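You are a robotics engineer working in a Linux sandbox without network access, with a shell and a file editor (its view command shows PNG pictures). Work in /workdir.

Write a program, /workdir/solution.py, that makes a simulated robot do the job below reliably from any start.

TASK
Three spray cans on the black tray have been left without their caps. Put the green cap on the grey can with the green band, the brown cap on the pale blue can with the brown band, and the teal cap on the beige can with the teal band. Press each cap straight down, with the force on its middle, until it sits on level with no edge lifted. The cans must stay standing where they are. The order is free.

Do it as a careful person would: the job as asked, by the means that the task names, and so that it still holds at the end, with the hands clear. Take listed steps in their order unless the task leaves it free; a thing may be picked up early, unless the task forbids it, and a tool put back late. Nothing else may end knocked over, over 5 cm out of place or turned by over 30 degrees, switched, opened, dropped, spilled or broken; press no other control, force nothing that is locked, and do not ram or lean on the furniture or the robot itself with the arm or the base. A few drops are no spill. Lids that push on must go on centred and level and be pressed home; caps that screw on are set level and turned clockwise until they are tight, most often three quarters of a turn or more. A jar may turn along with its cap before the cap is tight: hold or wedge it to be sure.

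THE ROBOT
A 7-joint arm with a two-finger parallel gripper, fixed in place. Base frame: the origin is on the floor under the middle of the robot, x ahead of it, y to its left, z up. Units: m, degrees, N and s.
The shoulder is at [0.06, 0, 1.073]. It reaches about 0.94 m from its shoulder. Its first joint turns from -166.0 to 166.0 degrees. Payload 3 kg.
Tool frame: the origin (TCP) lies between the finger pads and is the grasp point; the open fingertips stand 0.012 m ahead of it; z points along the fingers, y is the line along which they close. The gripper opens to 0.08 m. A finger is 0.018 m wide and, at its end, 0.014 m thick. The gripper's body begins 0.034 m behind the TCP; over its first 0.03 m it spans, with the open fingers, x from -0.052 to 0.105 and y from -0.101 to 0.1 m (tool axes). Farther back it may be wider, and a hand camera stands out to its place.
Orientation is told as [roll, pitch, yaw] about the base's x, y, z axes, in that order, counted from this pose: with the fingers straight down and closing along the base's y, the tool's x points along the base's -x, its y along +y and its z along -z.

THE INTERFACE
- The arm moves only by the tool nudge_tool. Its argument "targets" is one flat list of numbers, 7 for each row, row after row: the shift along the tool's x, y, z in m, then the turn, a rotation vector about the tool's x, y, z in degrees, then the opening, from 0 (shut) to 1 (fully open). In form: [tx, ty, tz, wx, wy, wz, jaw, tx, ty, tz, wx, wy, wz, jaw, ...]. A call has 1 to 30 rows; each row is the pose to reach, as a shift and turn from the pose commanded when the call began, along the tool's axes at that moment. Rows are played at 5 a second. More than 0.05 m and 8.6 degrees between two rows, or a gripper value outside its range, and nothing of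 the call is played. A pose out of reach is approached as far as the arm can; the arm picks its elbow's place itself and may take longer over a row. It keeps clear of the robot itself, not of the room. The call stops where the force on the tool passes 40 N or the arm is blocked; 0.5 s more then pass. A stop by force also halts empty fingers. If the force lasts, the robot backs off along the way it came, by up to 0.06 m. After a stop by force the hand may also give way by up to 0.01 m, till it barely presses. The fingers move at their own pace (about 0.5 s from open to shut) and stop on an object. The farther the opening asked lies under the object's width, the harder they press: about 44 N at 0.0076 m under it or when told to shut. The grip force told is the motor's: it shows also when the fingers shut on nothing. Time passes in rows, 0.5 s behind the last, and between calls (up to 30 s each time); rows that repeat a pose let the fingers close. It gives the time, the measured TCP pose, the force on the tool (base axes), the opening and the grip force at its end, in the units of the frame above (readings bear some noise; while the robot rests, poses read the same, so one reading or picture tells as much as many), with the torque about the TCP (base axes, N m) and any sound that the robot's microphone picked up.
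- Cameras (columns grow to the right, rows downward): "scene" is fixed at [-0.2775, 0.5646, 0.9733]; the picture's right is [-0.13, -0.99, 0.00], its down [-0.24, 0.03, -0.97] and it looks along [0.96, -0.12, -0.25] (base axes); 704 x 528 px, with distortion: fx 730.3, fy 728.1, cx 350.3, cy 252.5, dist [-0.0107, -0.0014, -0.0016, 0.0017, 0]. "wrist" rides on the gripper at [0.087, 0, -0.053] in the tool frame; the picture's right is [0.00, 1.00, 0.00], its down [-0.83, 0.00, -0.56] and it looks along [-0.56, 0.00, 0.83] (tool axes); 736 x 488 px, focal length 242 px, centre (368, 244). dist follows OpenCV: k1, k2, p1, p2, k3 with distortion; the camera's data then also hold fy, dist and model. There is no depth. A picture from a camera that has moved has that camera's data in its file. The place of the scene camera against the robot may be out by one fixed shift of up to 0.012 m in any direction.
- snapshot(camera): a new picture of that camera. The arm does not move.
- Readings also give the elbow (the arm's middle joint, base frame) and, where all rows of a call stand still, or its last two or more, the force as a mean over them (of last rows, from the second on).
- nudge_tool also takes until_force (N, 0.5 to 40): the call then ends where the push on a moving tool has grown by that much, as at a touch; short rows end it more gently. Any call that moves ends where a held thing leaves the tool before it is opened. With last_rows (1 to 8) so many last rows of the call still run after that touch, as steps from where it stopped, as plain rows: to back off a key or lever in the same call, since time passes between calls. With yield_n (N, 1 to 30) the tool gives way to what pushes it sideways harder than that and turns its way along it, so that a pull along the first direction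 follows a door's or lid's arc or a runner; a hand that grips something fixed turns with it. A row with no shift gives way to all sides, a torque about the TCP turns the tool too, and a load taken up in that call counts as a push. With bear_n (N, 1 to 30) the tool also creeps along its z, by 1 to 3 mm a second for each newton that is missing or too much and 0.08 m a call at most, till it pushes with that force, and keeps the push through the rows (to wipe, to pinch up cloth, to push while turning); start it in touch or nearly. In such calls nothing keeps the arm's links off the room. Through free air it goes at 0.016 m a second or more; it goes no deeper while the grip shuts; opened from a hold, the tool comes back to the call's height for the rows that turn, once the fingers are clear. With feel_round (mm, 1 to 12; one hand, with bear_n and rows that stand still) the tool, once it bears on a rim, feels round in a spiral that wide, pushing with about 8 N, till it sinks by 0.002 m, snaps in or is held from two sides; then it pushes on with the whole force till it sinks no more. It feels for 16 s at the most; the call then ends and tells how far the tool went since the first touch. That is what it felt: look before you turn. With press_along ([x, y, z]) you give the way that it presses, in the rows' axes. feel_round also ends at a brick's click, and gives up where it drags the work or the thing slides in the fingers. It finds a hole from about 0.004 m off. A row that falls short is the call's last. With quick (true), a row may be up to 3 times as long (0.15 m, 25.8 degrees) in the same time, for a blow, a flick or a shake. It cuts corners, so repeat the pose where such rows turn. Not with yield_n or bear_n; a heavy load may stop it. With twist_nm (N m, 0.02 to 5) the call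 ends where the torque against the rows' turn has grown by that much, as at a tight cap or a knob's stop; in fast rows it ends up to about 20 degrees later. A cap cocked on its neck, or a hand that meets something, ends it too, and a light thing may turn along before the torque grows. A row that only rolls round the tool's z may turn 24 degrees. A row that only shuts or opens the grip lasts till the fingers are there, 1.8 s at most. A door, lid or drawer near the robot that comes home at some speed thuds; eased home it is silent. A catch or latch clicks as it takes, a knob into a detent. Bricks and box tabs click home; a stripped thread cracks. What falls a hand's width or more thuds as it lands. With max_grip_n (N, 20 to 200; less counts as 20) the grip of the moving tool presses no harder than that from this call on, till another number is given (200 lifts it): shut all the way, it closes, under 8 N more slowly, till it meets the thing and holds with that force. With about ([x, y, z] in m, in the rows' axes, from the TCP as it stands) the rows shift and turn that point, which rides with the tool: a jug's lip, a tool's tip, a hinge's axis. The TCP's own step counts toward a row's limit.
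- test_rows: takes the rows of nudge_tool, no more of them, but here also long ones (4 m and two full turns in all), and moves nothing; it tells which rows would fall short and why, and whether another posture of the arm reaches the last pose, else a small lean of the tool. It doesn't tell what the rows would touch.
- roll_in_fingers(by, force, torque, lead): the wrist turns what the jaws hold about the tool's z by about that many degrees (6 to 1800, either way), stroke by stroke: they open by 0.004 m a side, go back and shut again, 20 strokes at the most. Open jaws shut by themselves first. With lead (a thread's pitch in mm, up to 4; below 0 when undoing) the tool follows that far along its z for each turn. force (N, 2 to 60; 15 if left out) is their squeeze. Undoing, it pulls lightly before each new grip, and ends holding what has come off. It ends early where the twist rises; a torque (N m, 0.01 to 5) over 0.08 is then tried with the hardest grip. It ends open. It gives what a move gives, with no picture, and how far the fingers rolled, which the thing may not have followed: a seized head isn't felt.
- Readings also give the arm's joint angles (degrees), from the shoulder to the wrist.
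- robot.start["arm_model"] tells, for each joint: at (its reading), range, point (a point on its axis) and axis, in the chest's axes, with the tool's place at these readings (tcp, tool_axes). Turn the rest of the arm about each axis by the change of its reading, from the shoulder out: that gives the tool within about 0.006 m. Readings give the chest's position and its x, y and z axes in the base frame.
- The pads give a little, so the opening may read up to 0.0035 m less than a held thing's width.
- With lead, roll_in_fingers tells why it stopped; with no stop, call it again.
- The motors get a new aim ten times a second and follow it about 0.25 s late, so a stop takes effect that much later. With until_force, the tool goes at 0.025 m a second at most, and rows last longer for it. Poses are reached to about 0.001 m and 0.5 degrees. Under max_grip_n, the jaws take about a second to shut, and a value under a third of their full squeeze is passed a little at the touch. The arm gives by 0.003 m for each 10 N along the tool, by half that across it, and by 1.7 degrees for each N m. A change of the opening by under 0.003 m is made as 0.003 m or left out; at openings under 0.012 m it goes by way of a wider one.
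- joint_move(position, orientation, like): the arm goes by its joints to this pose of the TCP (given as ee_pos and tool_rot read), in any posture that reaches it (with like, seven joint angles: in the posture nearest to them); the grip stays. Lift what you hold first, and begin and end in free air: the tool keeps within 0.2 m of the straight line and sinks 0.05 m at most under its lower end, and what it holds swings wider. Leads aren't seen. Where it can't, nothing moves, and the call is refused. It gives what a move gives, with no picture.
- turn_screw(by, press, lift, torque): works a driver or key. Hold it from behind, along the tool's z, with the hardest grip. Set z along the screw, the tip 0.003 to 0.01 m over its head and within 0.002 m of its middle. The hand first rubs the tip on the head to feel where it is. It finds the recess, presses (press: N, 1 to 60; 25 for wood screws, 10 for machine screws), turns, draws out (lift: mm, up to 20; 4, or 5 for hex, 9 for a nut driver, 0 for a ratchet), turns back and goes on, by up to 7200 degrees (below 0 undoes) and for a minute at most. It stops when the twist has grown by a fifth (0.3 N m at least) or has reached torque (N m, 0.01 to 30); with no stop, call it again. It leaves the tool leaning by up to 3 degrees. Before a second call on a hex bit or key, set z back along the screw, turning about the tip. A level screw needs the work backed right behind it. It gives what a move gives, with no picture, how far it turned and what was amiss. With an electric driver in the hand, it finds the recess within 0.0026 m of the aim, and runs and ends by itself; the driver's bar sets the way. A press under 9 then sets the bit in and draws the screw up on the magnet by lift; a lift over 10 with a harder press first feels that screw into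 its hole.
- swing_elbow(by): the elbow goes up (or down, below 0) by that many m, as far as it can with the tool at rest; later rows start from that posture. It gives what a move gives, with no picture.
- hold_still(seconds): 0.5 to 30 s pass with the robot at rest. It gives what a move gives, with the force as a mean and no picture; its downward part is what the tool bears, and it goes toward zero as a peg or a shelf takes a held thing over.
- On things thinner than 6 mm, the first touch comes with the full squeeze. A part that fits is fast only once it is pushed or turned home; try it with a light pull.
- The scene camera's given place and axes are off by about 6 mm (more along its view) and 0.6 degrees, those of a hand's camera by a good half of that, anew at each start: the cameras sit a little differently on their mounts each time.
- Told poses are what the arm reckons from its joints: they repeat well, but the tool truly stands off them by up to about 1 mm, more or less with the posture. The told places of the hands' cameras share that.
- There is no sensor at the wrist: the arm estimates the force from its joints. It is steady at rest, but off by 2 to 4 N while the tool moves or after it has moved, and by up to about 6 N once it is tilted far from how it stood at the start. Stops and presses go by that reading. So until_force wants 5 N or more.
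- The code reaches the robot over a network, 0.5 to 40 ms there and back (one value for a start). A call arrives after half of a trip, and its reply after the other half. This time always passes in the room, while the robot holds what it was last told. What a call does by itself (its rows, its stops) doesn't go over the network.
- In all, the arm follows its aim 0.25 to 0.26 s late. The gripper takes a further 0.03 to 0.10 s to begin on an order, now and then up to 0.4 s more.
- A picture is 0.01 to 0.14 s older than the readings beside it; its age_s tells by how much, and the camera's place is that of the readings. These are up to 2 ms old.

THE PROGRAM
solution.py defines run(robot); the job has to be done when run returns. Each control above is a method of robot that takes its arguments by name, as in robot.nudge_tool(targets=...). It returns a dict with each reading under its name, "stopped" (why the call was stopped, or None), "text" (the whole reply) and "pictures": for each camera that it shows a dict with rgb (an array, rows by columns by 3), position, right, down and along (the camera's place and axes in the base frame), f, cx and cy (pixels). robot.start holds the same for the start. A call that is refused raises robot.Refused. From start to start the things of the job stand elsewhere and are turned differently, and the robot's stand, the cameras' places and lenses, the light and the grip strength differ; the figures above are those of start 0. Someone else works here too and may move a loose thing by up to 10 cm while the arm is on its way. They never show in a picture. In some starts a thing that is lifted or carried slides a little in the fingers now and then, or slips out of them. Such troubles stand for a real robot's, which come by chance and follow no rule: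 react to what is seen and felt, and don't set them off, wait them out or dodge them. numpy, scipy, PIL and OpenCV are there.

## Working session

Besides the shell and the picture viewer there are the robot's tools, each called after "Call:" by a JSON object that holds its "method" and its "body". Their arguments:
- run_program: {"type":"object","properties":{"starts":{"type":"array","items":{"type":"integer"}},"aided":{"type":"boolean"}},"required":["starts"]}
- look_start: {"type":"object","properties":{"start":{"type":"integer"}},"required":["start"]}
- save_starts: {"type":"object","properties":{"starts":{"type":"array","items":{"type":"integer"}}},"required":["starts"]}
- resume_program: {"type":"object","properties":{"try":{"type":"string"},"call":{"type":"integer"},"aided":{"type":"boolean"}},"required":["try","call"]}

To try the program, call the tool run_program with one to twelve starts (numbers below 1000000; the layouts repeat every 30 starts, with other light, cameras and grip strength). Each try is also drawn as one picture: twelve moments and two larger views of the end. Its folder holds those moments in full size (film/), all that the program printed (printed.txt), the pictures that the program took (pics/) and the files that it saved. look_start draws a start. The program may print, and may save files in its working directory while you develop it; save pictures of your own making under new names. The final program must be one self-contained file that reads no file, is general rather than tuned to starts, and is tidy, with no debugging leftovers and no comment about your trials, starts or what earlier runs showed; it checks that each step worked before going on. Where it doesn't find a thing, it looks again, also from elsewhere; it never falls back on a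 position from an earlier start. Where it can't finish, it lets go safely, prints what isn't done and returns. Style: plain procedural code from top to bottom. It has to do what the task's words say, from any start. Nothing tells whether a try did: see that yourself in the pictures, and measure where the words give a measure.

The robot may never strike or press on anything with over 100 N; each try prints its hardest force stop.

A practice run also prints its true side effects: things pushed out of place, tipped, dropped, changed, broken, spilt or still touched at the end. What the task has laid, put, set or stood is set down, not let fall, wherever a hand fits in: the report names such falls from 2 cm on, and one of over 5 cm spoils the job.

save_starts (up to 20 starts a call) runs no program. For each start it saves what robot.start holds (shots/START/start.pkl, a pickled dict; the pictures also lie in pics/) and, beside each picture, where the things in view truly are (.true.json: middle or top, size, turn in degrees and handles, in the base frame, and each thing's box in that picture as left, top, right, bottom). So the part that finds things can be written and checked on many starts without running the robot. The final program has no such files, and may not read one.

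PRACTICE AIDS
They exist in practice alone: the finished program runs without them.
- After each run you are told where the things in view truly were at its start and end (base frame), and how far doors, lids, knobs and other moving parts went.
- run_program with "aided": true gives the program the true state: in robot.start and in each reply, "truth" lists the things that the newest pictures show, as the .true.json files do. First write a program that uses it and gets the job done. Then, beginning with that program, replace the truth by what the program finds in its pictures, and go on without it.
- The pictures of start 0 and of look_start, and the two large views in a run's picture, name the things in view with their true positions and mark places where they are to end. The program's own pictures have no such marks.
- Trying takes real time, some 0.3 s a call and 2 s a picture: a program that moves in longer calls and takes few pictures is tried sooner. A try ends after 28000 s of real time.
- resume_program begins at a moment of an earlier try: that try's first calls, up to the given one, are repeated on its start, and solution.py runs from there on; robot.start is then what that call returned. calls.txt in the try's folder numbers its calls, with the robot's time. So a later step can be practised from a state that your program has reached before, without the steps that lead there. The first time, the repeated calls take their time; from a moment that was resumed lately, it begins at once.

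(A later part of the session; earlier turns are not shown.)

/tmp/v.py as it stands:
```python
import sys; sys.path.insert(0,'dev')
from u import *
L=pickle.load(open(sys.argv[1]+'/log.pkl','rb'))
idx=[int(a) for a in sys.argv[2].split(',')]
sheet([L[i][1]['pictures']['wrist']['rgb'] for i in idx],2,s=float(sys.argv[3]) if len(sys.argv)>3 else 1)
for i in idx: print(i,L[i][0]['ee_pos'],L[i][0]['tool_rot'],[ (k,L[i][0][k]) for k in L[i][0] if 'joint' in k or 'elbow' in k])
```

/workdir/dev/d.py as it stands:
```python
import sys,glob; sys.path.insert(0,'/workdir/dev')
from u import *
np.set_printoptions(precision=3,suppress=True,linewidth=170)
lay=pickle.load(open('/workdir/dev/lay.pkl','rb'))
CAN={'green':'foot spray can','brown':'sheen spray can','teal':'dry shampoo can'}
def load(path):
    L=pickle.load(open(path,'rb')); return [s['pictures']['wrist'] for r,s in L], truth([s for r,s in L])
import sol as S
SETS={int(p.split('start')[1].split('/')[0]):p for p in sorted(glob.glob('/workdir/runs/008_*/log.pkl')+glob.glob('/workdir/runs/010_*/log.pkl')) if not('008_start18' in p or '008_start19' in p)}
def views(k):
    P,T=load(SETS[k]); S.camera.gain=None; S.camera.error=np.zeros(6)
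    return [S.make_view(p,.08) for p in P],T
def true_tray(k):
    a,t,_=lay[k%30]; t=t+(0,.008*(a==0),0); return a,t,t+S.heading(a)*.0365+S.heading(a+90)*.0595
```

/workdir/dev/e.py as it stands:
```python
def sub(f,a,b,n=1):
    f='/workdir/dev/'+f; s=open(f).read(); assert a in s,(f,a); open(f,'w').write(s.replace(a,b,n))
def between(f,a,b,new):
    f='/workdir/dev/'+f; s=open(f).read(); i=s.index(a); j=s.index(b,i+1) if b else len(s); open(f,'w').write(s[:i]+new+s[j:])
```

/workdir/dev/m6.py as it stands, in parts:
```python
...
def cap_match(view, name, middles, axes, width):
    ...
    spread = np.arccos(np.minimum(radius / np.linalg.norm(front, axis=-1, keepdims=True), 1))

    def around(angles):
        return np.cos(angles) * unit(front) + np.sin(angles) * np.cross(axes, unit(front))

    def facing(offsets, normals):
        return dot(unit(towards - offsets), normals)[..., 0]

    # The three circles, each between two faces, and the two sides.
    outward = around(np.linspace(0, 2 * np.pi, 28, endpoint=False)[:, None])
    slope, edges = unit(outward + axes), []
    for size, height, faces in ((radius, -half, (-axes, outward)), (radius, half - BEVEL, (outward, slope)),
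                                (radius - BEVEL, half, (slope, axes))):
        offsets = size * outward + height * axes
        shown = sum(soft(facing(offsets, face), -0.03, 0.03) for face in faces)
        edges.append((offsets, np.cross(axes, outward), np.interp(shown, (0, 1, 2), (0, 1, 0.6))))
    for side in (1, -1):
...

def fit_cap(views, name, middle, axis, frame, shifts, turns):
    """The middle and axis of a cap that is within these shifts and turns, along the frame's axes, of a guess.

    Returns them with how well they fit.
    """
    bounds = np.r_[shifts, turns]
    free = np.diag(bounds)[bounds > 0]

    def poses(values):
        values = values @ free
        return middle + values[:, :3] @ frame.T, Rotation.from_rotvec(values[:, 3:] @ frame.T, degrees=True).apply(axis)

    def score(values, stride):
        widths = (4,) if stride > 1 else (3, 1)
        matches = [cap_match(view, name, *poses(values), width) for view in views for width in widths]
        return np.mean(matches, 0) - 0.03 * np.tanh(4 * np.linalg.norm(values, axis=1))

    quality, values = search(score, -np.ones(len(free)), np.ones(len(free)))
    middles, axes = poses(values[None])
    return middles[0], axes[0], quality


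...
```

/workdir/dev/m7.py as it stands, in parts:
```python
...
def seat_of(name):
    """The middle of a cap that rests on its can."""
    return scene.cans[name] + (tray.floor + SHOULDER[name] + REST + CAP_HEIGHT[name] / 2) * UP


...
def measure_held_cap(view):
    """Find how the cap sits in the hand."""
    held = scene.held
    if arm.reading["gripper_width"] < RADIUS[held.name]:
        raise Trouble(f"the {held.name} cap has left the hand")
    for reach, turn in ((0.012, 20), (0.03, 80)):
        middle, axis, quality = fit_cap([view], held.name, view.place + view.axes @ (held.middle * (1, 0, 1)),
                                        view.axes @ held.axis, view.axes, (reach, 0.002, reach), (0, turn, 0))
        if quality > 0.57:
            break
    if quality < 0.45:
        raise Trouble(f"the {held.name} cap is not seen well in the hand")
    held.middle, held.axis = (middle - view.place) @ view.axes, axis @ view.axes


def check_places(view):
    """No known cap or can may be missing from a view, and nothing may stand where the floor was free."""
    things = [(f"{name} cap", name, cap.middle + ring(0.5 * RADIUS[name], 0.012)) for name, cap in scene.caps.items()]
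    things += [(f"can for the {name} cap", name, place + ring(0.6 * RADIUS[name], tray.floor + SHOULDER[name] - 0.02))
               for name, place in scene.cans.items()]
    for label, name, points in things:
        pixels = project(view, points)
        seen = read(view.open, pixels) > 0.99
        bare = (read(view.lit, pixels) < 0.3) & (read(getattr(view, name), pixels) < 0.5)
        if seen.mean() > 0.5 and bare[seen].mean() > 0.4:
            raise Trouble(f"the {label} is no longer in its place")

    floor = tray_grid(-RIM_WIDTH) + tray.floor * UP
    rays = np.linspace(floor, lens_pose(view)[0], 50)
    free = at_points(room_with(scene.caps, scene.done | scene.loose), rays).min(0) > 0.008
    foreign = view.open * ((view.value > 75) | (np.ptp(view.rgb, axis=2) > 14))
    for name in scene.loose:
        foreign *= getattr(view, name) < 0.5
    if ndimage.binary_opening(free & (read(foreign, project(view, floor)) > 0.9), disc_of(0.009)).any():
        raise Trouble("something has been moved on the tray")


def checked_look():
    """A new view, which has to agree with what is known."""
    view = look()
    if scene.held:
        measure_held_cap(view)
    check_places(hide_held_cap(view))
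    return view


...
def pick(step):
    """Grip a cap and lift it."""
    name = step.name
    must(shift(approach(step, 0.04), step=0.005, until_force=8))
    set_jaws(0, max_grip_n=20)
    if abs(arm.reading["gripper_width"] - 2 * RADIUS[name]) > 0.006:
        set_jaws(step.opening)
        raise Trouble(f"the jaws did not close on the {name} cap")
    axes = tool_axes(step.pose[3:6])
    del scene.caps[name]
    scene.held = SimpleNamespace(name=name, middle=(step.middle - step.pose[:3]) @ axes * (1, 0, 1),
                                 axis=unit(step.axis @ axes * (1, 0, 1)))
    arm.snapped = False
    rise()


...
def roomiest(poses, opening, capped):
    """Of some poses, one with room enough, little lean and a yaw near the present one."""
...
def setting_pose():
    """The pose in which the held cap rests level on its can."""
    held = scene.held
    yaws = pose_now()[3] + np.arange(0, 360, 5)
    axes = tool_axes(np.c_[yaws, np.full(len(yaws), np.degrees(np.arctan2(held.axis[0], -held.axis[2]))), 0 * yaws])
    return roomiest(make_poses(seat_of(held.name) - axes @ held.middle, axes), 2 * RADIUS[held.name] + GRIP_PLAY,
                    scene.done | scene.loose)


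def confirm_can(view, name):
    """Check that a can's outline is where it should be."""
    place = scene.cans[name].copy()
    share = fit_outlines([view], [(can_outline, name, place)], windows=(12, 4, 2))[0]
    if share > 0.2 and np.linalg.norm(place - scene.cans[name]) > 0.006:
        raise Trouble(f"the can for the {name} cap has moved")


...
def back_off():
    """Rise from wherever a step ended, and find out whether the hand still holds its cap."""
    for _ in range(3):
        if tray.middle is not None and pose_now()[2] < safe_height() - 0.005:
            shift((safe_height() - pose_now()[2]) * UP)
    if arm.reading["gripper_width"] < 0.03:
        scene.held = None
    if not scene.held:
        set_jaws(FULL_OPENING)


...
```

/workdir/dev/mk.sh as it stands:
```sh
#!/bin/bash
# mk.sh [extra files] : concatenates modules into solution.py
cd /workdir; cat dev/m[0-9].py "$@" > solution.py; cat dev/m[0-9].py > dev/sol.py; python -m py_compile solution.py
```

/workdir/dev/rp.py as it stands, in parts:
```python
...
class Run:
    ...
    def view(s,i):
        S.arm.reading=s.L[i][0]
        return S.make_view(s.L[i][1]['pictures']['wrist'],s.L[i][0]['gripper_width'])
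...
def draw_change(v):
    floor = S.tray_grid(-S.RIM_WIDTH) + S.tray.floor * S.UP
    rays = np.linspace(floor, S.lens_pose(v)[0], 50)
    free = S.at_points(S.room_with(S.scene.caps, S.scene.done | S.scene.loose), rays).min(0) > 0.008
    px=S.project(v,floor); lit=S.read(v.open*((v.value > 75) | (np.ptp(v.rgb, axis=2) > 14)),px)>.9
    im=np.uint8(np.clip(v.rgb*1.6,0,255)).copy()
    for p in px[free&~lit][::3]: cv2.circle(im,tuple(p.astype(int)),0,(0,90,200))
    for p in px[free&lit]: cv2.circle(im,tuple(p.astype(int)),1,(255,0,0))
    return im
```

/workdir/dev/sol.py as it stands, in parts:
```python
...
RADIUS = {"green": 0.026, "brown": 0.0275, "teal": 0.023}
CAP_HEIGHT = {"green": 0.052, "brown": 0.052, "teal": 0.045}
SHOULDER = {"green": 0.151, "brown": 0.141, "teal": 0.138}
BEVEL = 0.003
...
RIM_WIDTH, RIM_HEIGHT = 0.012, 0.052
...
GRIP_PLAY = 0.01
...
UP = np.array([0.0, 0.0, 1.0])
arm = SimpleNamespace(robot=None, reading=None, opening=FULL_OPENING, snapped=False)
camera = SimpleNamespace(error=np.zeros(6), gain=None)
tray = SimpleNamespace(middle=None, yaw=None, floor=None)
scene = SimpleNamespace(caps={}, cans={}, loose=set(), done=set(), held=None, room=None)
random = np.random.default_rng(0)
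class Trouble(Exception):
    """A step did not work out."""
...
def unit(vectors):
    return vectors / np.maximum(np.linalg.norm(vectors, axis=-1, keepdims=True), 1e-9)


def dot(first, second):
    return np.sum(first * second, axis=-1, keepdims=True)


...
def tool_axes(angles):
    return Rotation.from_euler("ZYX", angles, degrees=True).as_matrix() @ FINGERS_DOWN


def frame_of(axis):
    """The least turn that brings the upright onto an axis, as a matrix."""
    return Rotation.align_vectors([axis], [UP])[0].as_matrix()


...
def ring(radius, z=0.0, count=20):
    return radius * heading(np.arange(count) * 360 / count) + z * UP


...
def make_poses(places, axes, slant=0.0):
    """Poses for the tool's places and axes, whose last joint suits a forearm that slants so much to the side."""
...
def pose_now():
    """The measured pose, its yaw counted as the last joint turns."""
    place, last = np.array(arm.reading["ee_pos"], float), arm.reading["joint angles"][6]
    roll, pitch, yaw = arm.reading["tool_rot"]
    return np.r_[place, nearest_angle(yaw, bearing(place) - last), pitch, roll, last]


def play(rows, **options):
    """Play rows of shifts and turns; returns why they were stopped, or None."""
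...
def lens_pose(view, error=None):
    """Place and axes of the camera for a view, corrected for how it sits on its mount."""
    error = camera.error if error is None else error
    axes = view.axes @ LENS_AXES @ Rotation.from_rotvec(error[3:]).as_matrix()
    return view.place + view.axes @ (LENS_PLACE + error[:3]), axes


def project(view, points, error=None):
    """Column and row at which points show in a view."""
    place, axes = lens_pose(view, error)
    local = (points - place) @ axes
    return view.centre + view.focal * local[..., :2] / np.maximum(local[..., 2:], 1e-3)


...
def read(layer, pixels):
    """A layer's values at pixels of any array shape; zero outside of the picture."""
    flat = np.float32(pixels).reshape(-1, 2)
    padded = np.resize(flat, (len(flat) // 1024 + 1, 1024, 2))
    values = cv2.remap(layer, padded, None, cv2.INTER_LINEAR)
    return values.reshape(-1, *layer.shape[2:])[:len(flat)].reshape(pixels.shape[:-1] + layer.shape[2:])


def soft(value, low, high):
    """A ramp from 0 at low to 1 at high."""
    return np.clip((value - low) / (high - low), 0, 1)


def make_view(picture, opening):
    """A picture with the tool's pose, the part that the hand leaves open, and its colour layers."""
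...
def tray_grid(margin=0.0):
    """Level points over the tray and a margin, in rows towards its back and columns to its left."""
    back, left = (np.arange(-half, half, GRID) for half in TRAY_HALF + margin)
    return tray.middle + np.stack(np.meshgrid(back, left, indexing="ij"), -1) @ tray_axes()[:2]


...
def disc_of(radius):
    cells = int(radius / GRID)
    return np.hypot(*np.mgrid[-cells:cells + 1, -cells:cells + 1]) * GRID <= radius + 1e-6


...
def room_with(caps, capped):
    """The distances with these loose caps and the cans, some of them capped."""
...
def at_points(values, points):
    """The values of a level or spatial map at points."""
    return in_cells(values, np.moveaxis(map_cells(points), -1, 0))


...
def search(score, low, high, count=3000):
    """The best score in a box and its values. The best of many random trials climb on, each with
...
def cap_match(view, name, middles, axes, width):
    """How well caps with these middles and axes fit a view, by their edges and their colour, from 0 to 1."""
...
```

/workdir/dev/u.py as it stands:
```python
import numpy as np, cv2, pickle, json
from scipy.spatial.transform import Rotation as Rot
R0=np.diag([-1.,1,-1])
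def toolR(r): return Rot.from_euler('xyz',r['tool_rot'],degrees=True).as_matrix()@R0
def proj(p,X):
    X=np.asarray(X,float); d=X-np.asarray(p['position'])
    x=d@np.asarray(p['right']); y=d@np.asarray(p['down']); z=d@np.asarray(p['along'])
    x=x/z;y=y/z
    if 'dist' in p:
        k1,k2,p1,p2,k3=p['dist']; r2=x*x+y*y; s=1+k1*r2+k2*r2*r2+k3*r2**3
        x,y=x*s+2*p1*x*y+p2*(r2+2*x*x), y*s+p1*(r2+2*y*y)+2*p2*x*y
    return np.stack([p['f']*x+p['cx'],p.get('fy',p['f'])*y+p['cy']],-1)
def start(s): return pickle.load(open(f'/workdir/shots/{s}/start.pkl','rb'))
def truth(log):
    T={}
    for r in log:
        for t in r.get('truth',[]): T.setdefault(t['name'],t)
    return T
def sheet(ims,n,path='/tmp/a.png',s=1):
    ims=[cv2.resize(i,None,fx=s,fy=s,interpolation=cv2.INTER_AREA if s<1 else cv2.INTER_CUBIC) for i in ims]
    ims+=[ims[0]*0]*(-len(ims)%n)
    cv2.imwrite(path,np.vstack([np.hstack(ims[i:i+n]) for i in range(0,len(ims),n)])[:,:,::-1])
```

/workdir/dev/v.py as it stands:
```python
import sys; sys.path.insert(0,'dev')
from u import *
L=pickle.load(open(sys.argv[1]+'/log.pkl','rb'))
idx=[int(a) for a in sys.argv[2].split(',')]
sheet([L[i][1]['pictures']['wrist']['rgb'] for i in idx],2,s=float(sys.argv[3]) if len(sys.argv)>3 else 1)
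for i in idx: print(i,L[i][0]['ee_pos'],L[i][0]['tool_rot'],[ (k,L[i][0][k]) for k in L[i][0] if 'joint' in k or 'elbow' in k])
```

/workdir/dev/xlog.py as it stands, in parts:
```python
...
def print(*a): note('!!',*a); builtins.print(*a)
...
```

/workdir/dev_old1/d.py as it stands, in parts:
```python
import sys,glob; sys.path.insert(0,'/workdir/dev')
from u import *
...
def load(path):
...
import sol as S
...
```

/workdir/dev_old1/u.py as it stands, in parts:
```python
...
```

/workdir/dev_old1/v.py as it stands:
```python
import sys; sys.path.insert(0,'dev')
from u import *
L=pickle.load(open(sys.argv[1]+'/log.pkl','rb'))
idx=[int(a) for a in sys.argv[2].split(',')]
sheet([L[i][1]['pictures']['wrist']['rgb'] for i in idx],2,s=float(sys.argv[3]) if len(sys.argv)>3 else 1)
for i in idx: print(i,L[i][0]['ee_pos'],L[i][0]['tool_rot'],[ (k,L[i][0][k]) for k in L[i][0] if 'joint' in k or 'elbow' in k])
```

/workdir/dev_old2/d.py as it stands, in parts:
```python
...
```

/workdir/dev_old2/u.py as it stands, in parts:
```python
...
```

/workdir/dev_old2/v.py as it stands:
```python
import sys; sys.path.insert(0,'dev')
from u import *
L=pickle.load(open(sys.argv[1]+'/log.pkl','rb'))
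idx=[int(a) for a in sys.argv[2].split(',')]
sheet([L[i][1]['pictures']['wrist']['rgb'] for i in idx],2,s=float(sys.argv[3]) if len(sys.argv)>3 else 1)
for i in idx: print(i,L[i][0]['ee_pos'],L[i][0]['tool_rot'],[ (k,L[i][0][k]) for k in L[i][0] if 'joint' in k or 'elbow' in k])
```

View /tmp/a.png

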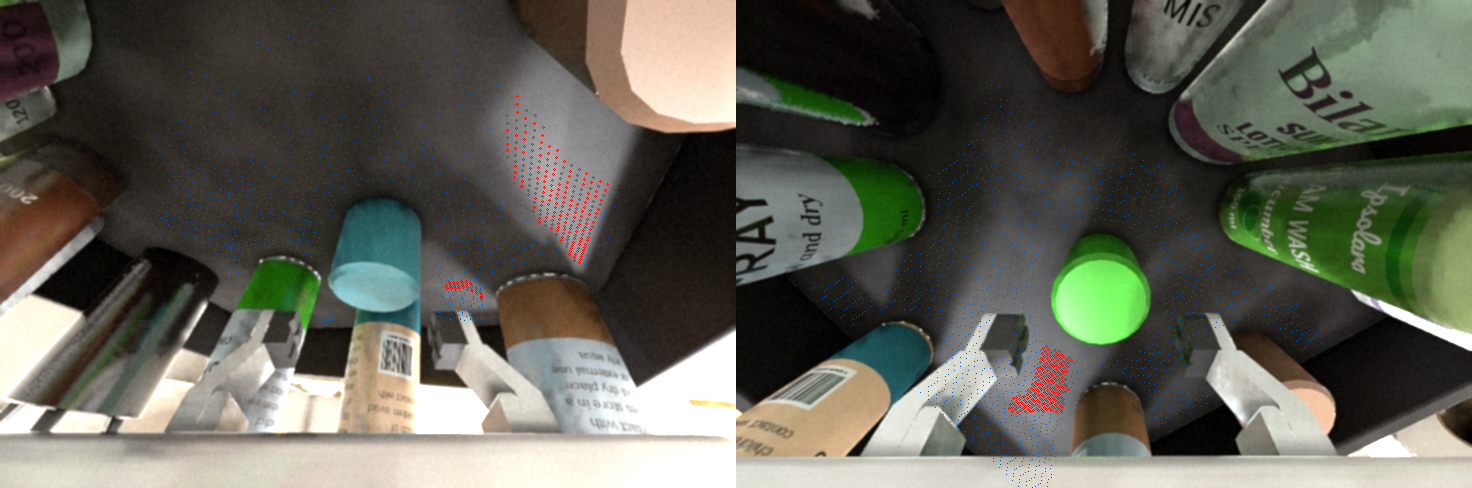

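```bash
cd /workdir; cat dev/t11.py; python dev/v.py runs/015_start66 15,16,17,18
```

```text
from d import *
import time,re
def sets():
    for p in sys.argv[1:]:
        L=pickle.load(open(f'/workdir/runs/{p}/log.pkl','rb')); S.camera.gain=None
        S.camera.error=np.array(eval(re.search(r'cam (\[.*?\])',open(f'/workdir/runs/{p}/trace.txt').read()).group(1)))/1000
        for i,(r,s) in enumerate(L):
            v=S.make_view(s['pictures']['wrist'],r['gripper_width']); T={t['name']:t for t in s['truth']}
            for n in S.NAMES:
                t=T.get(CAN[n]+' cap')
                if t and np.linalg.norm(t['centre']-v.place)<.09: yield p,i,r,v,n,t
rng=np.random.default_rng(1)
for p,i,r,v,n,t in sets():
    c=np.array(t['centre']); t0=time.time()
    if np.linalg.norm(c-v.place)<.03 and abs(r['gripper_width']-2*S.RADIUS[n])<.004:
        if i>33 and 'start32' in p: continue
        o=[]
        for k in range(3):
            g=c+v.axes@(rng.uniform(-.006,.006,3)*(1,0,1)); a0=Rot.from_rotvec([0,25+rng.uniform(-10,10) if n=='green' else rng.uniform(-15,15),0],degrees=True).apply([0,0,-1])
            m,a,q=S.fit_cap([v],n,g,v.axes@a0,v.axes,(.015,.002,.015),(0,30,0)); al=a@v.axes
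            o.append('%s pitch %.1f tilt %.1f q%.2f'%((((m-c)@v.axes)*1000).round(1),np.degrees(np.arcsin(al[0])),np.degrees(np.arccos(a[2])),q))
        print(p,i,n,'held',t['tilt'],' | '.join(o))
    elif c[2]<.62:
        m,a,q=S.fit_cap([v],n,c+[.005,-.004,0],S.UP,np.eye(3),(.012,.012,0),(0,0,0)); print(p,i,n,'stand',((m-c)*1000).round(1),'q%.2f'%q)
    else:
        o=[]
        for k in range(3):
            m,a,q=S.fit_cap([v],n,c+rng.uniform(-.005,.005,3),S.UP,np.eye(3),(.015,.015,.008),(30,30,0)); o.append('%s tilt %.1f q%.2f'%(((m-c)*1000).round(1),np.degrees(np.arccos(a[2])),q))
        print(p,i,n,'oncan',t['tilt'],' | '.join(o),'%.1fs'%(time.time()-t0))
15 [0.427, 0.6114, 0.8496] [0.1, 0.1, 66.9] [('joint angles', [57.7, 44.2, 1.6, 86.2, -1.4, 49.8, -7.1]), ('elbow', [0.2068, 0.2369, 1.2421]), ("joints allow a turn about the tool's z of", [150.0, -220.0])]
16 [0.3154, 0.6126, 0.8495] [-0.2, 21.5, 67.0] [('joint angles', [66.5, 48.9, 1.3, 74.8, -1.0, 77.8, 0.9]), ('elbow', [0.1752, 0.2689, 1.219])]
17 [0.3113, 0.6117, 0.8132] [0.3, 33.5, 67.1] [('joint angles', [66.6, 65.0, 1.6, 51.5, -0.8, 97.0, 0.9]), ('elbow', [0.1851, 0.296, 1.1321]), ("joints allow a turn about the tool's z of", [130.0, -220.0])]
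18 [0.3061, 0.5965, 0.8034] [-0.2, 0.1, 67.0] [('joint angles', [65.5, 38.6, 2.2, 104.6, -2.6, 37.0, 2.3]), ('elbow', [0.1659, 0.239, 1.2689]), ("joints allow a turn about the tool's z of", [150.0, -240.0])]
```

View /tmp/a.png

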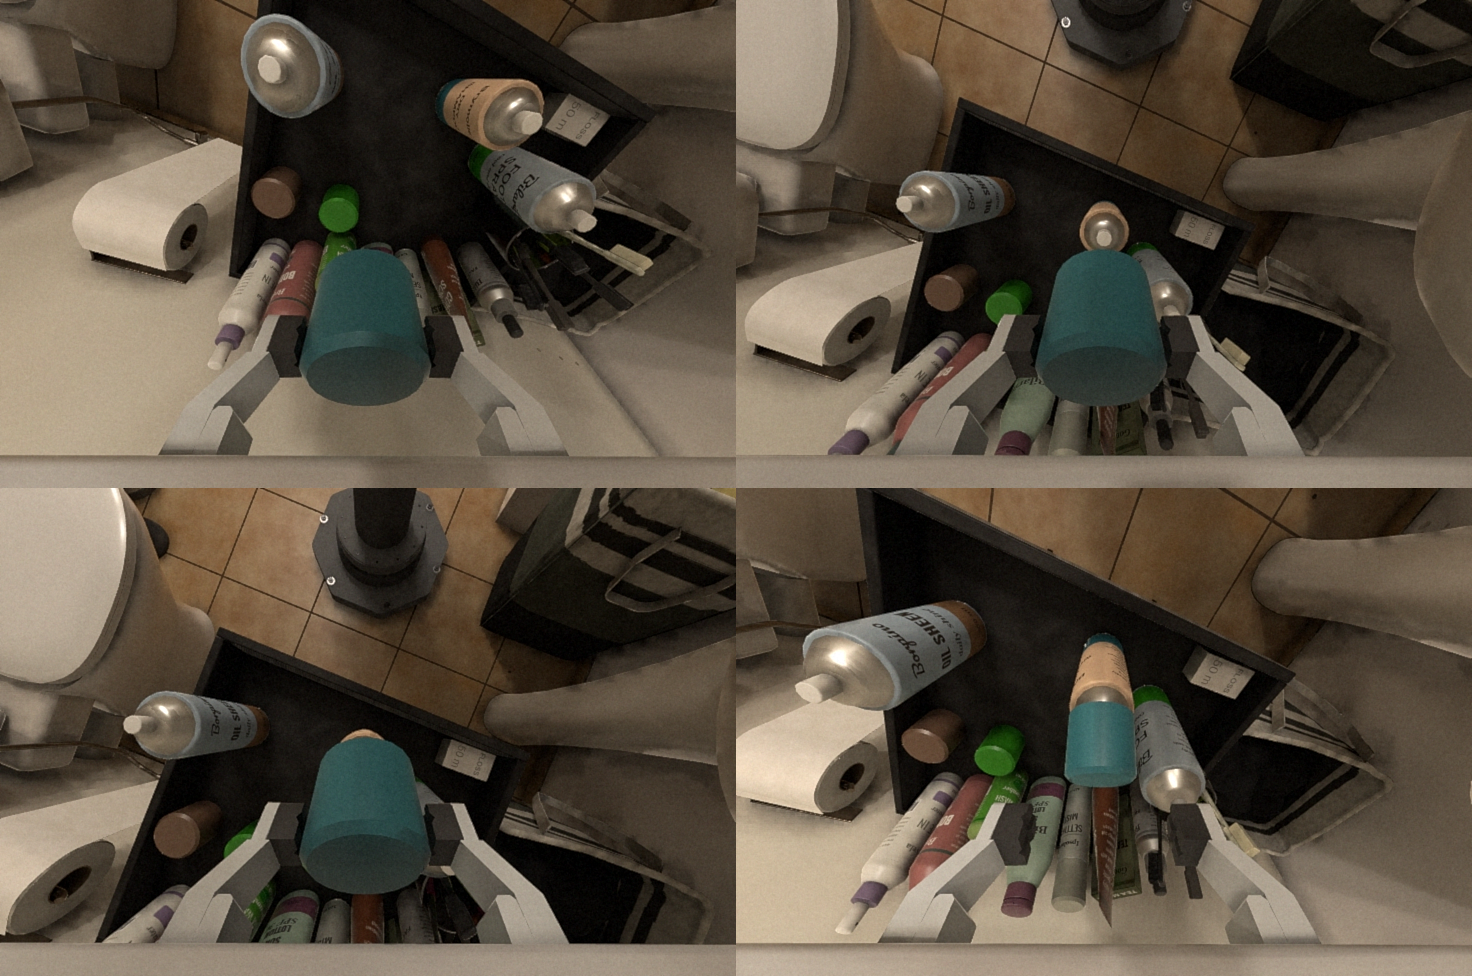

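```bash
cd /workdir/dev; python - <<'E'
from e import *
between('m6.py','    # The three circles','def fit_cap','''    # The three circles, each between two faces, and the two sides; they count where a face is turned to the camera.
    outward = around(np.linspace(0, 2 * np.pi, 28, endpoint=False)[:, None])
    slope, edges = unit(outward + axes), []
    for size, height, faces in ((radius, -half, (-axes, outward)), (radius, half - BEVEL, (outward, slope)),
                                (radius - BEVEL, half, (slope, axes))):
        offsets = size * outward + height * axes
        edges.append((offsets, np.cross(axes, outward), sum(soft(facing(offsets, face), -0.03, 0.03) for face in faces)))
    for side in (1, -1):
        offsets = radius * around(side * spread) + np.linspace(-0.85, 0.65, 7)[:, None] * half * axes
        edges.append((offsets, axes + 0 * offsets, np.ones(offsets.shape[:2])))
    offsets, tangents, faces = (np.hstack(part) for part in zip(*edges))
    pixels = project(view, middles + offsets)
    across = unit(project(view, middles + offsets + 0.001 * tangents) - pixels)[..., ::-1] * (1, -1)
    across *= np.sign(dot(across, pixels - project(view, middles)))
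    step = np.linalg.norm(read(view.rgb, pixels + width * across) - read(view.rgb, pixels - width * across), axis=-1)
    sharp = step / (step + 8 + 2 * width)
    edge = np.average(sharp, 1, np.interp(faces, (0, 1, 2), (0, 1, 0.6)))

    # The colour has to fill the wall and the near end, and not to run on beyond the outline.
    leak = np.average(read(getattr(view, name), pixels + (width + 3) * across) * (1 - sharp), 1, 1 - abs(faces - 1))
    wall = around(spread * np.tile(np.linspace(-0.7, 0.7, 5), 3)[:, None])
    end = np.sign(dot(towards, axes)) * axes + 0 * outward[:, ::3]
    offsets = np.hstack([radius * wall + np.repeat([-0.8, -0.1, 0.6], 5)[:, None] * half * axes,
                         0.7 * radius * outward[:, ::3] + half * end])
    weights = soft(facing(offsets, np.hstack([wall, end])), 0.2, 0.6) + 1e-3
    colour = np.average(read(getattr(view, name), project(view, middles + offsets)), 1, weights)
    return edge * (0.2 + 0.8 * colour) * (1 - 1.5 * leak).clip(0)


''')
E
./mk.sh dev/xlog.py
cat > t23.py <<'E'
from d import *
import time,re
rng=np.random.default_rng(1)
def sets():
    for p in sys.argv[1:]:
        L=pickle.load(open(f'/workdir/runs/{p}/log.pkl','rb')); S.camera.gain=None
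        S.camera.error=np.array(eval(re.search(r'cam (\[.*?\])',open(f'/workdir/runs/{p}/trace.txt').read()).group(1)))/1000
        for i,(r,s) in enumerate(L):
            v=S.make_view(s['pictures']['wrist'],r['gripper_width']); T={t['name']:t for t in s['truth']}
            for n in S.NAMES:
                t=T.get(CAN[n]+' cap')
                if t and np.linalg.norm(t['centre']-v.place)<.075: yield p,i,r,v,n,t
out={}
for p,i,r,v,n,t in sets():
    c=np.array(t['centre'])
    if np.linalg.norm(c-v.place)<.03 and abs(r['gripper_width']-2*S.RADIUS[n])<.004:
        kind='held'; m,a,q=S.fit_cap([v],n,c+v.axes@(rng.uniform(-.015,.015,3)*(1,0,1)),-v.axes[:,2],v.axes,(.03,.002,.03),(0,80,0))
        # best false
        mids=c+(rng.uniform(-.03,.03,(6000,3))*(1,0,1))@v.axes.T; ax=Rot.from_rotvec(np.outer(rng.uniform(-80,80,6000),v.axes[:,1]),degrees=True).apply(-v.axes[:,2])
    elif c[2]<.62:
        kind='stand'; m,a,q=S.fit_cap([v],n,c+[.005,-.004,0],S.UP,np.eye(3),(.025,.025,0),(0,0,0))
    else:
        kind='oncan'; m,a,q=S.fit_cap([v],n,c+rng.uniform(-.005,.005,3),S.UP,np.eye(3),(.018,.018,.01),(35,35,0))
    out.setdefault((kind,n),[]).append((q,np.linalg.norm(m-c)*1000,abs(np.degrees(np.arccos(min(a[2],1)))-t['tilt']),p[-2:],i))
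for k,o in sorted(out.items()):
    q,e,t=np.array([x[:3] for x in o]).T
    print(k,len(o),'q min %.2f med %.2f  err med %.1f max %.1f tilt max %.1f'%(q.min(),np.median(q),np.median(e),e.max(),t.max()),[(x[3],x[4],round(x[0],2),round(x[1]),round(x[2])) for x in o if x[1]>4 or x[2]>4 or x[0]<.5])
E
time python t23.py 014_start32 014_start38 015_start6{0,3,4,5,6}
```

```text
('held', 'brown') 21 q min 0.49 med 0.58  err med 2.3 max 14.7 tilt max 46.5 [('32', 45, np.float64(0.49), 10, 14), ('32', 46, np.float64(0.52), 10, 13), ('38', 57, np.float64(0.61), 15, 46), ('60', 83, np.float64(0.58), 7, 9), ('60', 84, np.float64(0.5), 10, 45), ('60', 85, np.float64(0.52), 9, 1), ('66', 38, np.float64(0.59), 10, 46)]
('held', 'green') 34 q min 0.54 med 0.69  err med 2.0 max 3.0 tilt max 10.5 [('63', 49, np.float64(0.57), 1, 10)]
('held', 'teal') 24 q min 0.52 med 0.60  err med 1.3 max 3.1 tilt max 6.3 [('60', 75, np.float64(0.56), 2, 6), ('63', 39, np.float64(0.52), 3, 6)]
('oncan', 'teal') 4 q min 0.68 med 0.75  err med 1.3 max 1.5 tilt max 1.1 []
('stand', 'brown') 9 q min 0.31 med 0.67  err med 0.9 max 3.1 tilt max 0.0 [('63', 54, np.float64(0.31), 0, 0)]
('stand', 'green') 7 q min 0.51 med 0.64  err med 1.3 max 2.8 tilt max 0.0 []
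('stand', 'teal') 12 q min 0.60 med 0.67  err med 1.8 max 3.2 tilt max 0.0 []
real	1m13.337s
user	1m12.655s
sys	0m1.314s
```

```bash
cd /workdir; awk '/^pick teal  r11/{p=1} /^pick brown/{p=0} p' runs/015_start60/trace.txt | cut -c1-130 | sed -n '7,60p'; python - <<'E'
import pickle
L=pickle.load(open('runs/015_start60/log.pkl','rb'))
last={}
for i,(r,s) in enumerate(L):
    for t in s['truth']:
        if t['name'].endswith('can'):
            k=(t['centre'],t['tilt'])
            if last.get(t['name'])!=k: print(i,t['name'],k)
            last[t['name']]=k
E
```

```text
  look 73
  play 3 [432.9,613.3,638.6] F[0.2,-0.8,1.3] w0.0561  
  look 74
  fit_cap teal d[-1.5,0.1,0.0] tilt0.0 q0.66 | err [-1.4,-0.0,0.4] tilt 0.0 true 0
  room [9.2] q7 [-150.2] stretch [0.7145]
  play 9 [431.8,614.1,597.8] F[0.6,0.5,0.9] w0.0561  
  play 3 [433.1,615.5,601.1] F[0.8,2.7,6.2] w0.0490  
  play 9 [432.9,614.0,847.3] F[0.9,0.4,-0.2] w0.0490  
set_on_can teal
  look 75
  fit_cap teal d[3.6,-0.5,-1.7] tilt4.5 q0.57 | err [2.2,3.5,2.5] tilt 10.2 true 4
  play 6 [373.8,578.1,851.0] F[1.5,0.6,1.8] w0.0479  
  look 76
  fit_cap teal d[-3.6,0.5,5.1] tilt4.3 q0.67 | err [-1.3,0.4,-0.0] tilt 4.2 true 5
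  fit_outlines [0.91] [-0.5,-0.1,0.0]
  play 5 [377.9,578.8,786.7] F[0.7,-0.7,0.7] w0.0479  
  look 77
  fit_cap teal d[0.3,0.0,-0.1] tilt0.1 q0.64 | err [-1.2,1.6,0.1] tilt 0.4 true 2
  play 1 [378.0,577.3,787.0] F[0.6,0.7,0.2] w0.0479  
  play 7 [377.9,577.3,759.7] F[0.7,0.0,0.3] w0.0479  
  play 1 [377.9,577.3,759.8] F[0.8,0.0,0.5] w0.0479  
  play 5 [378.5,576.9,743.3] F[0.4,-0.7,1.9] w0.0479 stopped in row 5: the force on the tool changed by as much as was aske 
  play 3 [377.4,576.6,743.3] F[-0.1,1.1,0.5] w0.0561  
  play 3 [377.9,577.4,788.0] F[0.5,-0.6,0.1] w0.0561  
press teal
  play 3 [371.4,578.1,803.6] F[0.6,-0.9,0.5] w0.0561  
  look 78
  fit_cap teal d[0.3,-3.5,1.1] tilt0.4 q0.79 | err [-0.7,0.9,0.5] tilt 0.4 true 0
  play 3 [371.1,578.5,803.6] F[0.1,0.1,-0.3] w0.0000  
  play 2 [371.1,575.3,773.9] F[0.0,-0.3,-0.5] w0.0000  
  play 10 [371.2,576.5,765.2] F[-0.4,1.3,1.3] w0.0000 stopped in row 7: the force on the tool changed by as much as was aske 
  play 1 [371.2,576.6,765.1] F[-0.3,1.1,3.1] w0.0000  
  play 1 [371.4,577.0,765.0] F[-0.9,0.8,6.2] w0.0000  
  play 1 [371.3,576.6,764.9] F[-1.4,0.4,7.3] w0.0000  
  play 1 [371.5,576.7,764.8] F[-1.2,0.9,11.1] w0.0000  
  play 1 [371.4,576.5,763.6] F[-0.5,-0.7,12.3] w0.0000  ['heard: snap']
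  play 1 [371.5,577.4,763.6] F[0.2,-1.1,16.4] w0.0000  
  play 1 [371.4,576.9,763.7] F[0.0,-1.9,17.8] w0.0000  
  play 3 [371.2,575.5,764.5] F[1.7,0.2,0.2] w0.0000  
  play 3 [370.6,575.1,804.8] F[0.9,1.2,0.7] w0.0000  
  play 3 [370.8,575.3,805.0] F[1.0,1.3,0.7] w0.0799  
  look 79
  fit_cap teal d[0.5,-3.7,-0.1] tilt0.6 q0.80 | err [-0.5,1.7,0.4] tilt 0.6 true 0
0 foot spray can ([0.335, 0.657, 0.649], 0)
0 sheen spray can ([0.424, 0.485, 0.644], 0)
0 dry shampoo can ([0.371, 0.578, 0.643], 0)
14 setting spray can ([0.434, 0.797, 0.638], 0)
18 foot spray can ([0.337, 0.656, 0.649], 0)
78 dry shampoo can ([0.372, 0.573, 0.643], 0)
86 sheen spray can ([0.423, 0.485, 0.644], 0)
```

```bash
cd /workdir/dev; cat > t24.py <<'E'
from d import *
import re
ims=[]
for p,i,n in (('014_start32',45,'brown'),('014_start38',57,'brown'),('015_start60',84,'brown'),('015_start66',38,'brown'),('015_start63',49,'green'),('015_start63',39,'teal')):
    L=pickle.load(open(f'/workdir/runs/{p}/log.pkl','rb')); S.camera.gain=None
    S.make_view(L[0][1]['pictures']['wrist'],.08)
    v=S.make_view(L[i][1]['pictures']['wrist'],L[i][0]['gripper_width'])
    a=np.uint8(np.clip(v.rgb*1.5,0,255))[180:440,240:500]; b=np.uint8(np.repeat(getattr(v,n)[...,None],3,2)*255)[180:440,240:500]
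    ims.append(np.hstack([a,b]))
sheet(ims,2,s=1.4)
E
python t24.py
```

```text
(no output)
```

View /tmp/a.png

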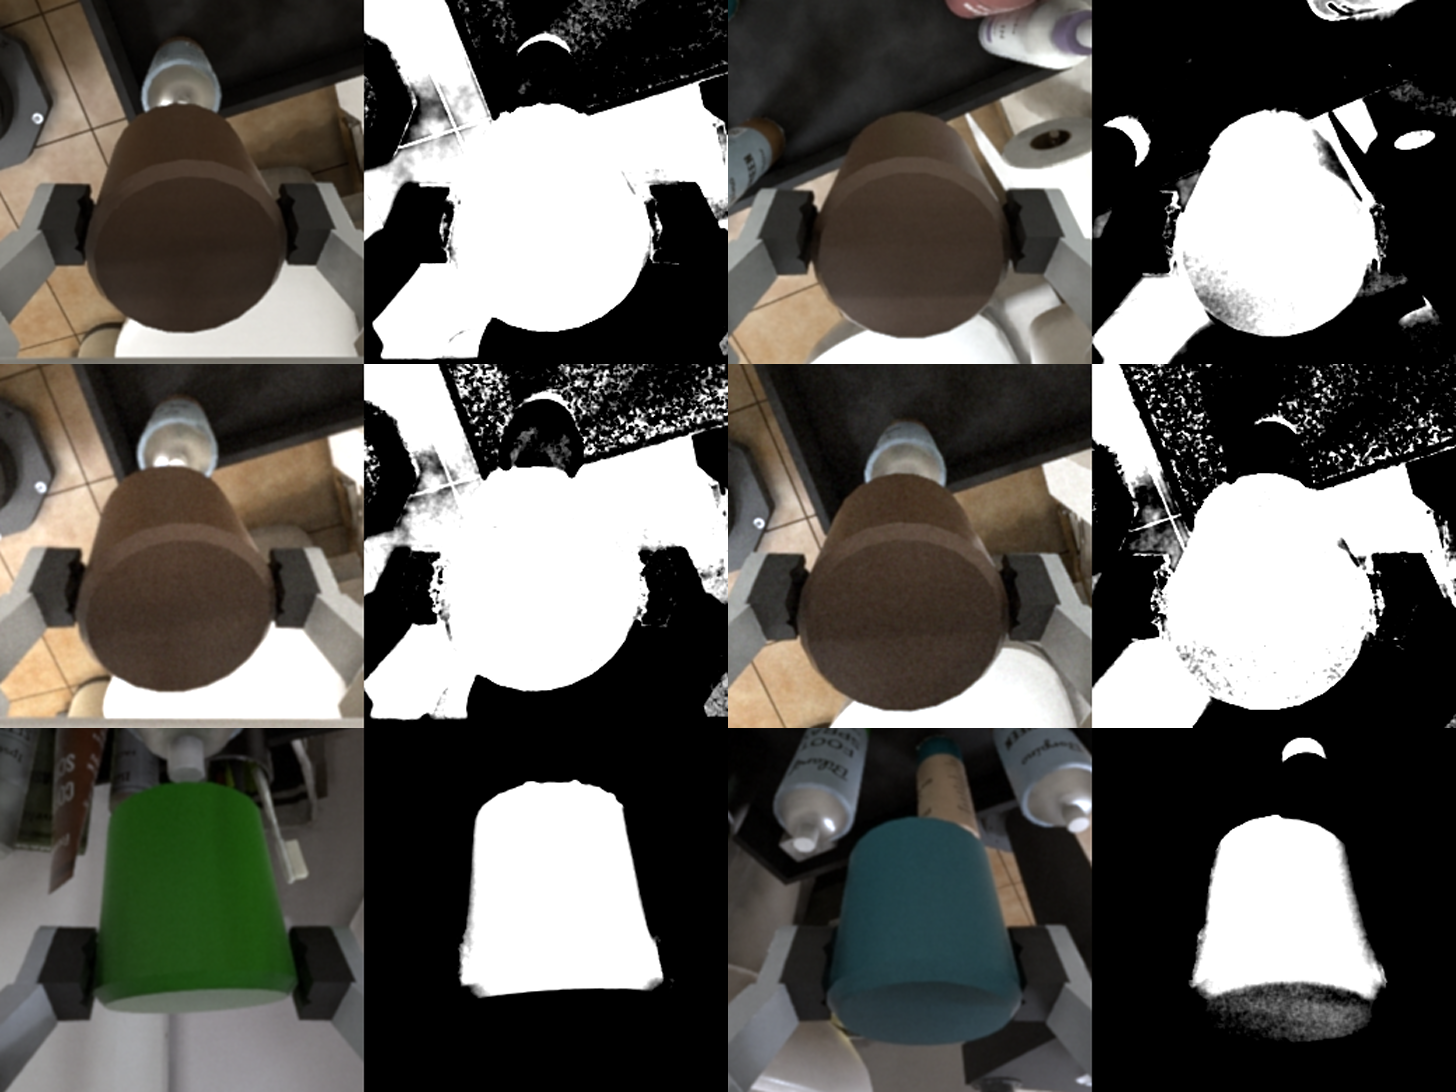

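```bash
cd /workdir/dev; python - <<'E'
from e import *
between('m7.py','    for reach, turn in ((0.012, 20)','def check_places','''    guess = ([view], held.name, view.place + view.axes @ (held.middle * (1, 0, 1)), view.axes @ held.axis, view.axes)
    middle, axis, quality = fit_cap(*guess, (0.012, 0.003, 0.012), (8, 20, 0))
    if quality < 0.55:
        wide = fit_cap(*guess, (0.03, 0.003, 0.03), (0, 80, 0))
        if wide[2] > quality + 0.03:
            middle, axis, quality = wide
    if quality < 0.4:
        raise Trouble(f"the {held.name} cap is not seen well in the hand")
    held.middle, held.axis = (middle - view.place) @ view.axes, axis @ view.axes


''')
between('m7.py','    yaws = pose_now()[3] + np.arange(0, 360, 5)','def confirm_can','''    level = frame_of(tool_axes(pose_now()[3:6]) @ held.axis).T @ tool_axes(pose_now()[3:6])
    axes = Rotation.from_rotvec(np.outer(np.arange(0, 360, 5), UP), degrees=True).as_matrix() @ level
    return roomiest(make_poses(seat_of(held.name) - axes @ held.middle, axes), 2 * RADIUS[held.name] + GRIP_PLAY,
                    scene.done | scene.loose)


''')
sub('m7.py','''axis=unit(step.axis @ axes * (1, 0, 1)))''','''axis=unit(step.axis @ axes * (1, 0.5, 1)))''')
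between('m7.py','def check_places','def checked_look','''def check_places(view):
    """No known cap or can may be missing from a view, and nothing may stand where the floor was free."""
    floor = tray_grid(-RIM_WIDTH) + tray.floor * UP
    pixels, rays = project(view, floor), np.linspace(floor, lens_pose(view)[0], 50)
    free = at_points(room_with(scene.caps, scene.done | scene.loose), rays).min(0) > 0.008
    free &= read(view.open, pixels) > 0.99
    level = np.median(read(view.value, pixels)[free]) if free.any() else 0
    coloured = np.ptp(view.rgb, axis=2) > 8 + 0.16 * view.value
    foreign = np.float32(coloured | (view.value > 45 + 2 * level))
    for name in scene.loose:
        foreign *= getattr(view, name) < 0.5
    if ndimage.binary_opening(free & (read(foreign, pixels) > 0.9), disc_of(0.009)).any():
        raise Trouble("something has been moved on the tray")

    things = [(f"{name} cap", cap.middle + ring(0.5 * RADIUS[name], 0.012)) for name, cap in scene.caps.items()]
    things += [(f"can for the {name} cap", place + ring(0.6 * RADIUS[name], tray.floor + SHOULDER[name] - 0.02))
               for name, place in scene.cans.items()]
    bare = np.float32((view.value < 15 + 1.3 * level) & (np.ptp(view.rgb, axis=2) < 4 + 0.1 * view.value))
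    for label, points in things:
        pixels = project(view, points)
        seen = read(view.open, pixels) > 0.99
        if seen.mean() > 0.5 and read(bare, pixels)[seen].mean() > 0.5:
            raise Trouble(f"the {label} is no longer in its place")


''')
sub('m7.py','''    if arm.reading["gripper_width"] < 0.03:
        scene.held = None
''','''    play(np.zeros((3, 6)))
    if arm.reading["gripper_width"] < 0.03:
        scene.held = None
''')
sub('rp.py',"lit=S.read(v.open*((v.value > 75) | (np.ptp(v.rgb, axis=2) > 14)),px)>.9","free&=S.read(v.open,px)>.99; lev=np.median(S.read(v.value,px)[free]); lit=S.read(v.open*((v.value > 45+2*lev) | (np.ptp(v.rgb, axis=2) > 8+.16*v.value)),px)>.9")
s=open('t23.py').read()
a=s.index("kind='held'"); b=s.index("    elif c[2]<.62")
s=s[:a]+'''kind='held'; pit=-r['tool_rot'][1] if t['tilt']<8 else None
        if pit is None: continue
        S.arm.reading=r; S.scene.held=S.SimpleNamespace(name=n,middle=(c-v.place)@v.axes+rng.uniform(-.005,.005,3),axis=S.unit(S.UP@v.axes+rng.uniform(-.1,.1,3)*(1,.5,1)))
        Q=[]; f=S.fit_cap
        def g(*a):
            x=f(*a); Q.append(x[2]); return x
        S.fit_cap=g; S.measure_held_cap(v); S.fit_cap=f; q=Q[0]; m=v.place+v.axes@S.scene.held.middle; a=v.axes@S.scene.held.axis
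        if len(Q)>1: print(p,i,n,np.round(Q,2))
'''+s[b:]
open('t23.py','w').write(s.replace("round(x[0],2)","float(round(x[0],2))"))
E
./mk.sh dev/xlog.py; time python t23.py 014_start32 014_start38 015_start6{0,3,4,5,6}
```

```text
015_start63 39 teal [0.52 0.52]
015_start63 41 teal [0.54 0.54]
015_start65 31 brown [0.54 0.48]
015_start66 15 teal [0.54 0.54]
('held', 'brown') 20 q min 0.54 med 0.61  err med 1.5 max 7.3 tilt max 7.3 [('38', 57, 0.61, 7, 7)]
('held', 'green') 21 q min 0.59 med 0.69  err med 1.8 max 3.0 tilt max 6.6 [('63', 47, 0.59, 3, 7)]
('held', 'teal') 21 q min 0.52 med 0.62  err med 1.8 max 3.0 tilt max 6.3 [('63', 39, 0.52, 3, 6), ('63', 41, 0.54, 2, 6)]
('oncan', 'teal') 4 q min 0.68 med 0.76  err med 1.2 max 2.0 tilt max 0.6 []
('stand', 'brown') 9 q min 0.31 med 0.67  err med 0.8 max 3.1 tilt max 0.0 [('63', 54, 0.31, 0, 0)]
('stand', 'green') 7 q min 0.51 med 0.64  err med 1.2 max 2.8 tilt max 0.0 []
('stand', 'teal') 12 q min 0.60 med 0.67  err med 1.8 max 3.1 tilt max 0.0 []
real	1m5.195s
user	1m4.983s
sys	0m0.763s
```

```bash
cd /workdir/dev; cat >> rp.py <<'E'
def draw_cap(im,v,n,m,a,col,s=1,off=(0,0)):
    F=S.frame_of(a); R,h=S.RADIUS[n],S.CAP_HEIGHT[n]/2
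    for r,z in ((R,-h),(R,h-S.BEVEL),(R-S.BEVEL,h)):
        for p in (S.project(v,m+S.ring(r,z,60)@F.T)-off+.5)*s-.5: cv2.circle(im,tuple(np.int32(p.round())),1,col,-1)
E
cat > t24.py <<'E'
from rp import *
import re
ims=[]
for p,i,n in (('014_start38',57,'brown'),('015_start63',47,'green'),('015_start63',39,'teal')):
    L=pickle.load(open(f'/workdir/runs/{p}/log.pkl','rb')); S.camera.gain=None
    S.camera.error=np.array(eval(re.search(r'cam (\[.*?\])',open(f'/workdir/runs/{p}/trace.txt').read()).group(1)))/1000
    S.make_view(L[0][1]['pictures']['wrist'],.08)
    v=S.make_view(L[i][1]['pictures']['wrist'],L[i][0]['gripper_width']); t=[t for t in L[i][1]['truth'] if t['name']==CAN[n]+' cap'][0]; c=np.array(t['centre'])
    im=cv2.resize(np.uint8(np.clip(v.rgb*1.8,0,255))[190:430,270:470],None,fx=3,fy=3,interpolation=cv2.INTER_CUBIC)
    draw_cap(im,v,n,c,S.UP,(255,0,0),3,(270,190))
    print(t['tilt'],S.camera.error,S.cap_match(v,n,c[None],S.UP[None],1))
    for k in range(4):
        m,a,q=S.fit_cap([v],n,c+np.random.uniform(-.005,.005,3),S.unit(S.UP+np.random.uniform(-.1,.1,3)),v.axes,(.012,.003,.012),(8,20,0)); print(((m-c)@v.axes*1000).round(1),np.degrees(np.cross(S.UP,a)@v.axes).round(1),round(q,3))
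    draw_cap(im,v,n,m,a,(255,255,0),3,(270,190))
    ims.append(im)
sheet(ims,3)
E
python t24.py
```

```text
0 [-0.    -0.002 -0.003 -0.002  0.006  0.004] [0.304]
[ 6.1  0.9 -4. ] [-3.7 -6.  -1.7] 0.608
[10.6  2.  -6.5] [ -7.1 -14.5  -3.3] 0.603
[ 9.7  2.7 -5.6] [ -3.  -10.   -1.4] 0.519
[ 6.7  0.9 -4.1] [-1.7 -1.1 -0.8] 0.591
1 [-0.005 -0.004  0.005 -0.004  0.001  0.003] [0.46]
[-0.4  0.7 -0.6] [-1.   0.5  0.4] 0.593
[-0.1  0.3 -0.9] [-1.1  0.3  0.4] 0.602
[-0.2  0.4 -0.8] [-0.9  0.4  0.4] 0.603
[ 1.6 -1.4 -2.2] [1.1 8.1 0.1] 0.467
0 [-0.005 -0.004  0.005 -0.004  0.001  0.003] [0.256]
[-0.3  0.9 -2.7] [ 1.2  5.6 -0.1] 0.518
[-0.3  0.9 -2.7] [ 1.1  5.7 -0.1] 0.518
[-0.3  0.9 -2.7] [ 1.2  5.7 -0.1] 0.518
[-0.3  0.9 -2.7] [ 1.2  5.7 -0.1] 0.518
```

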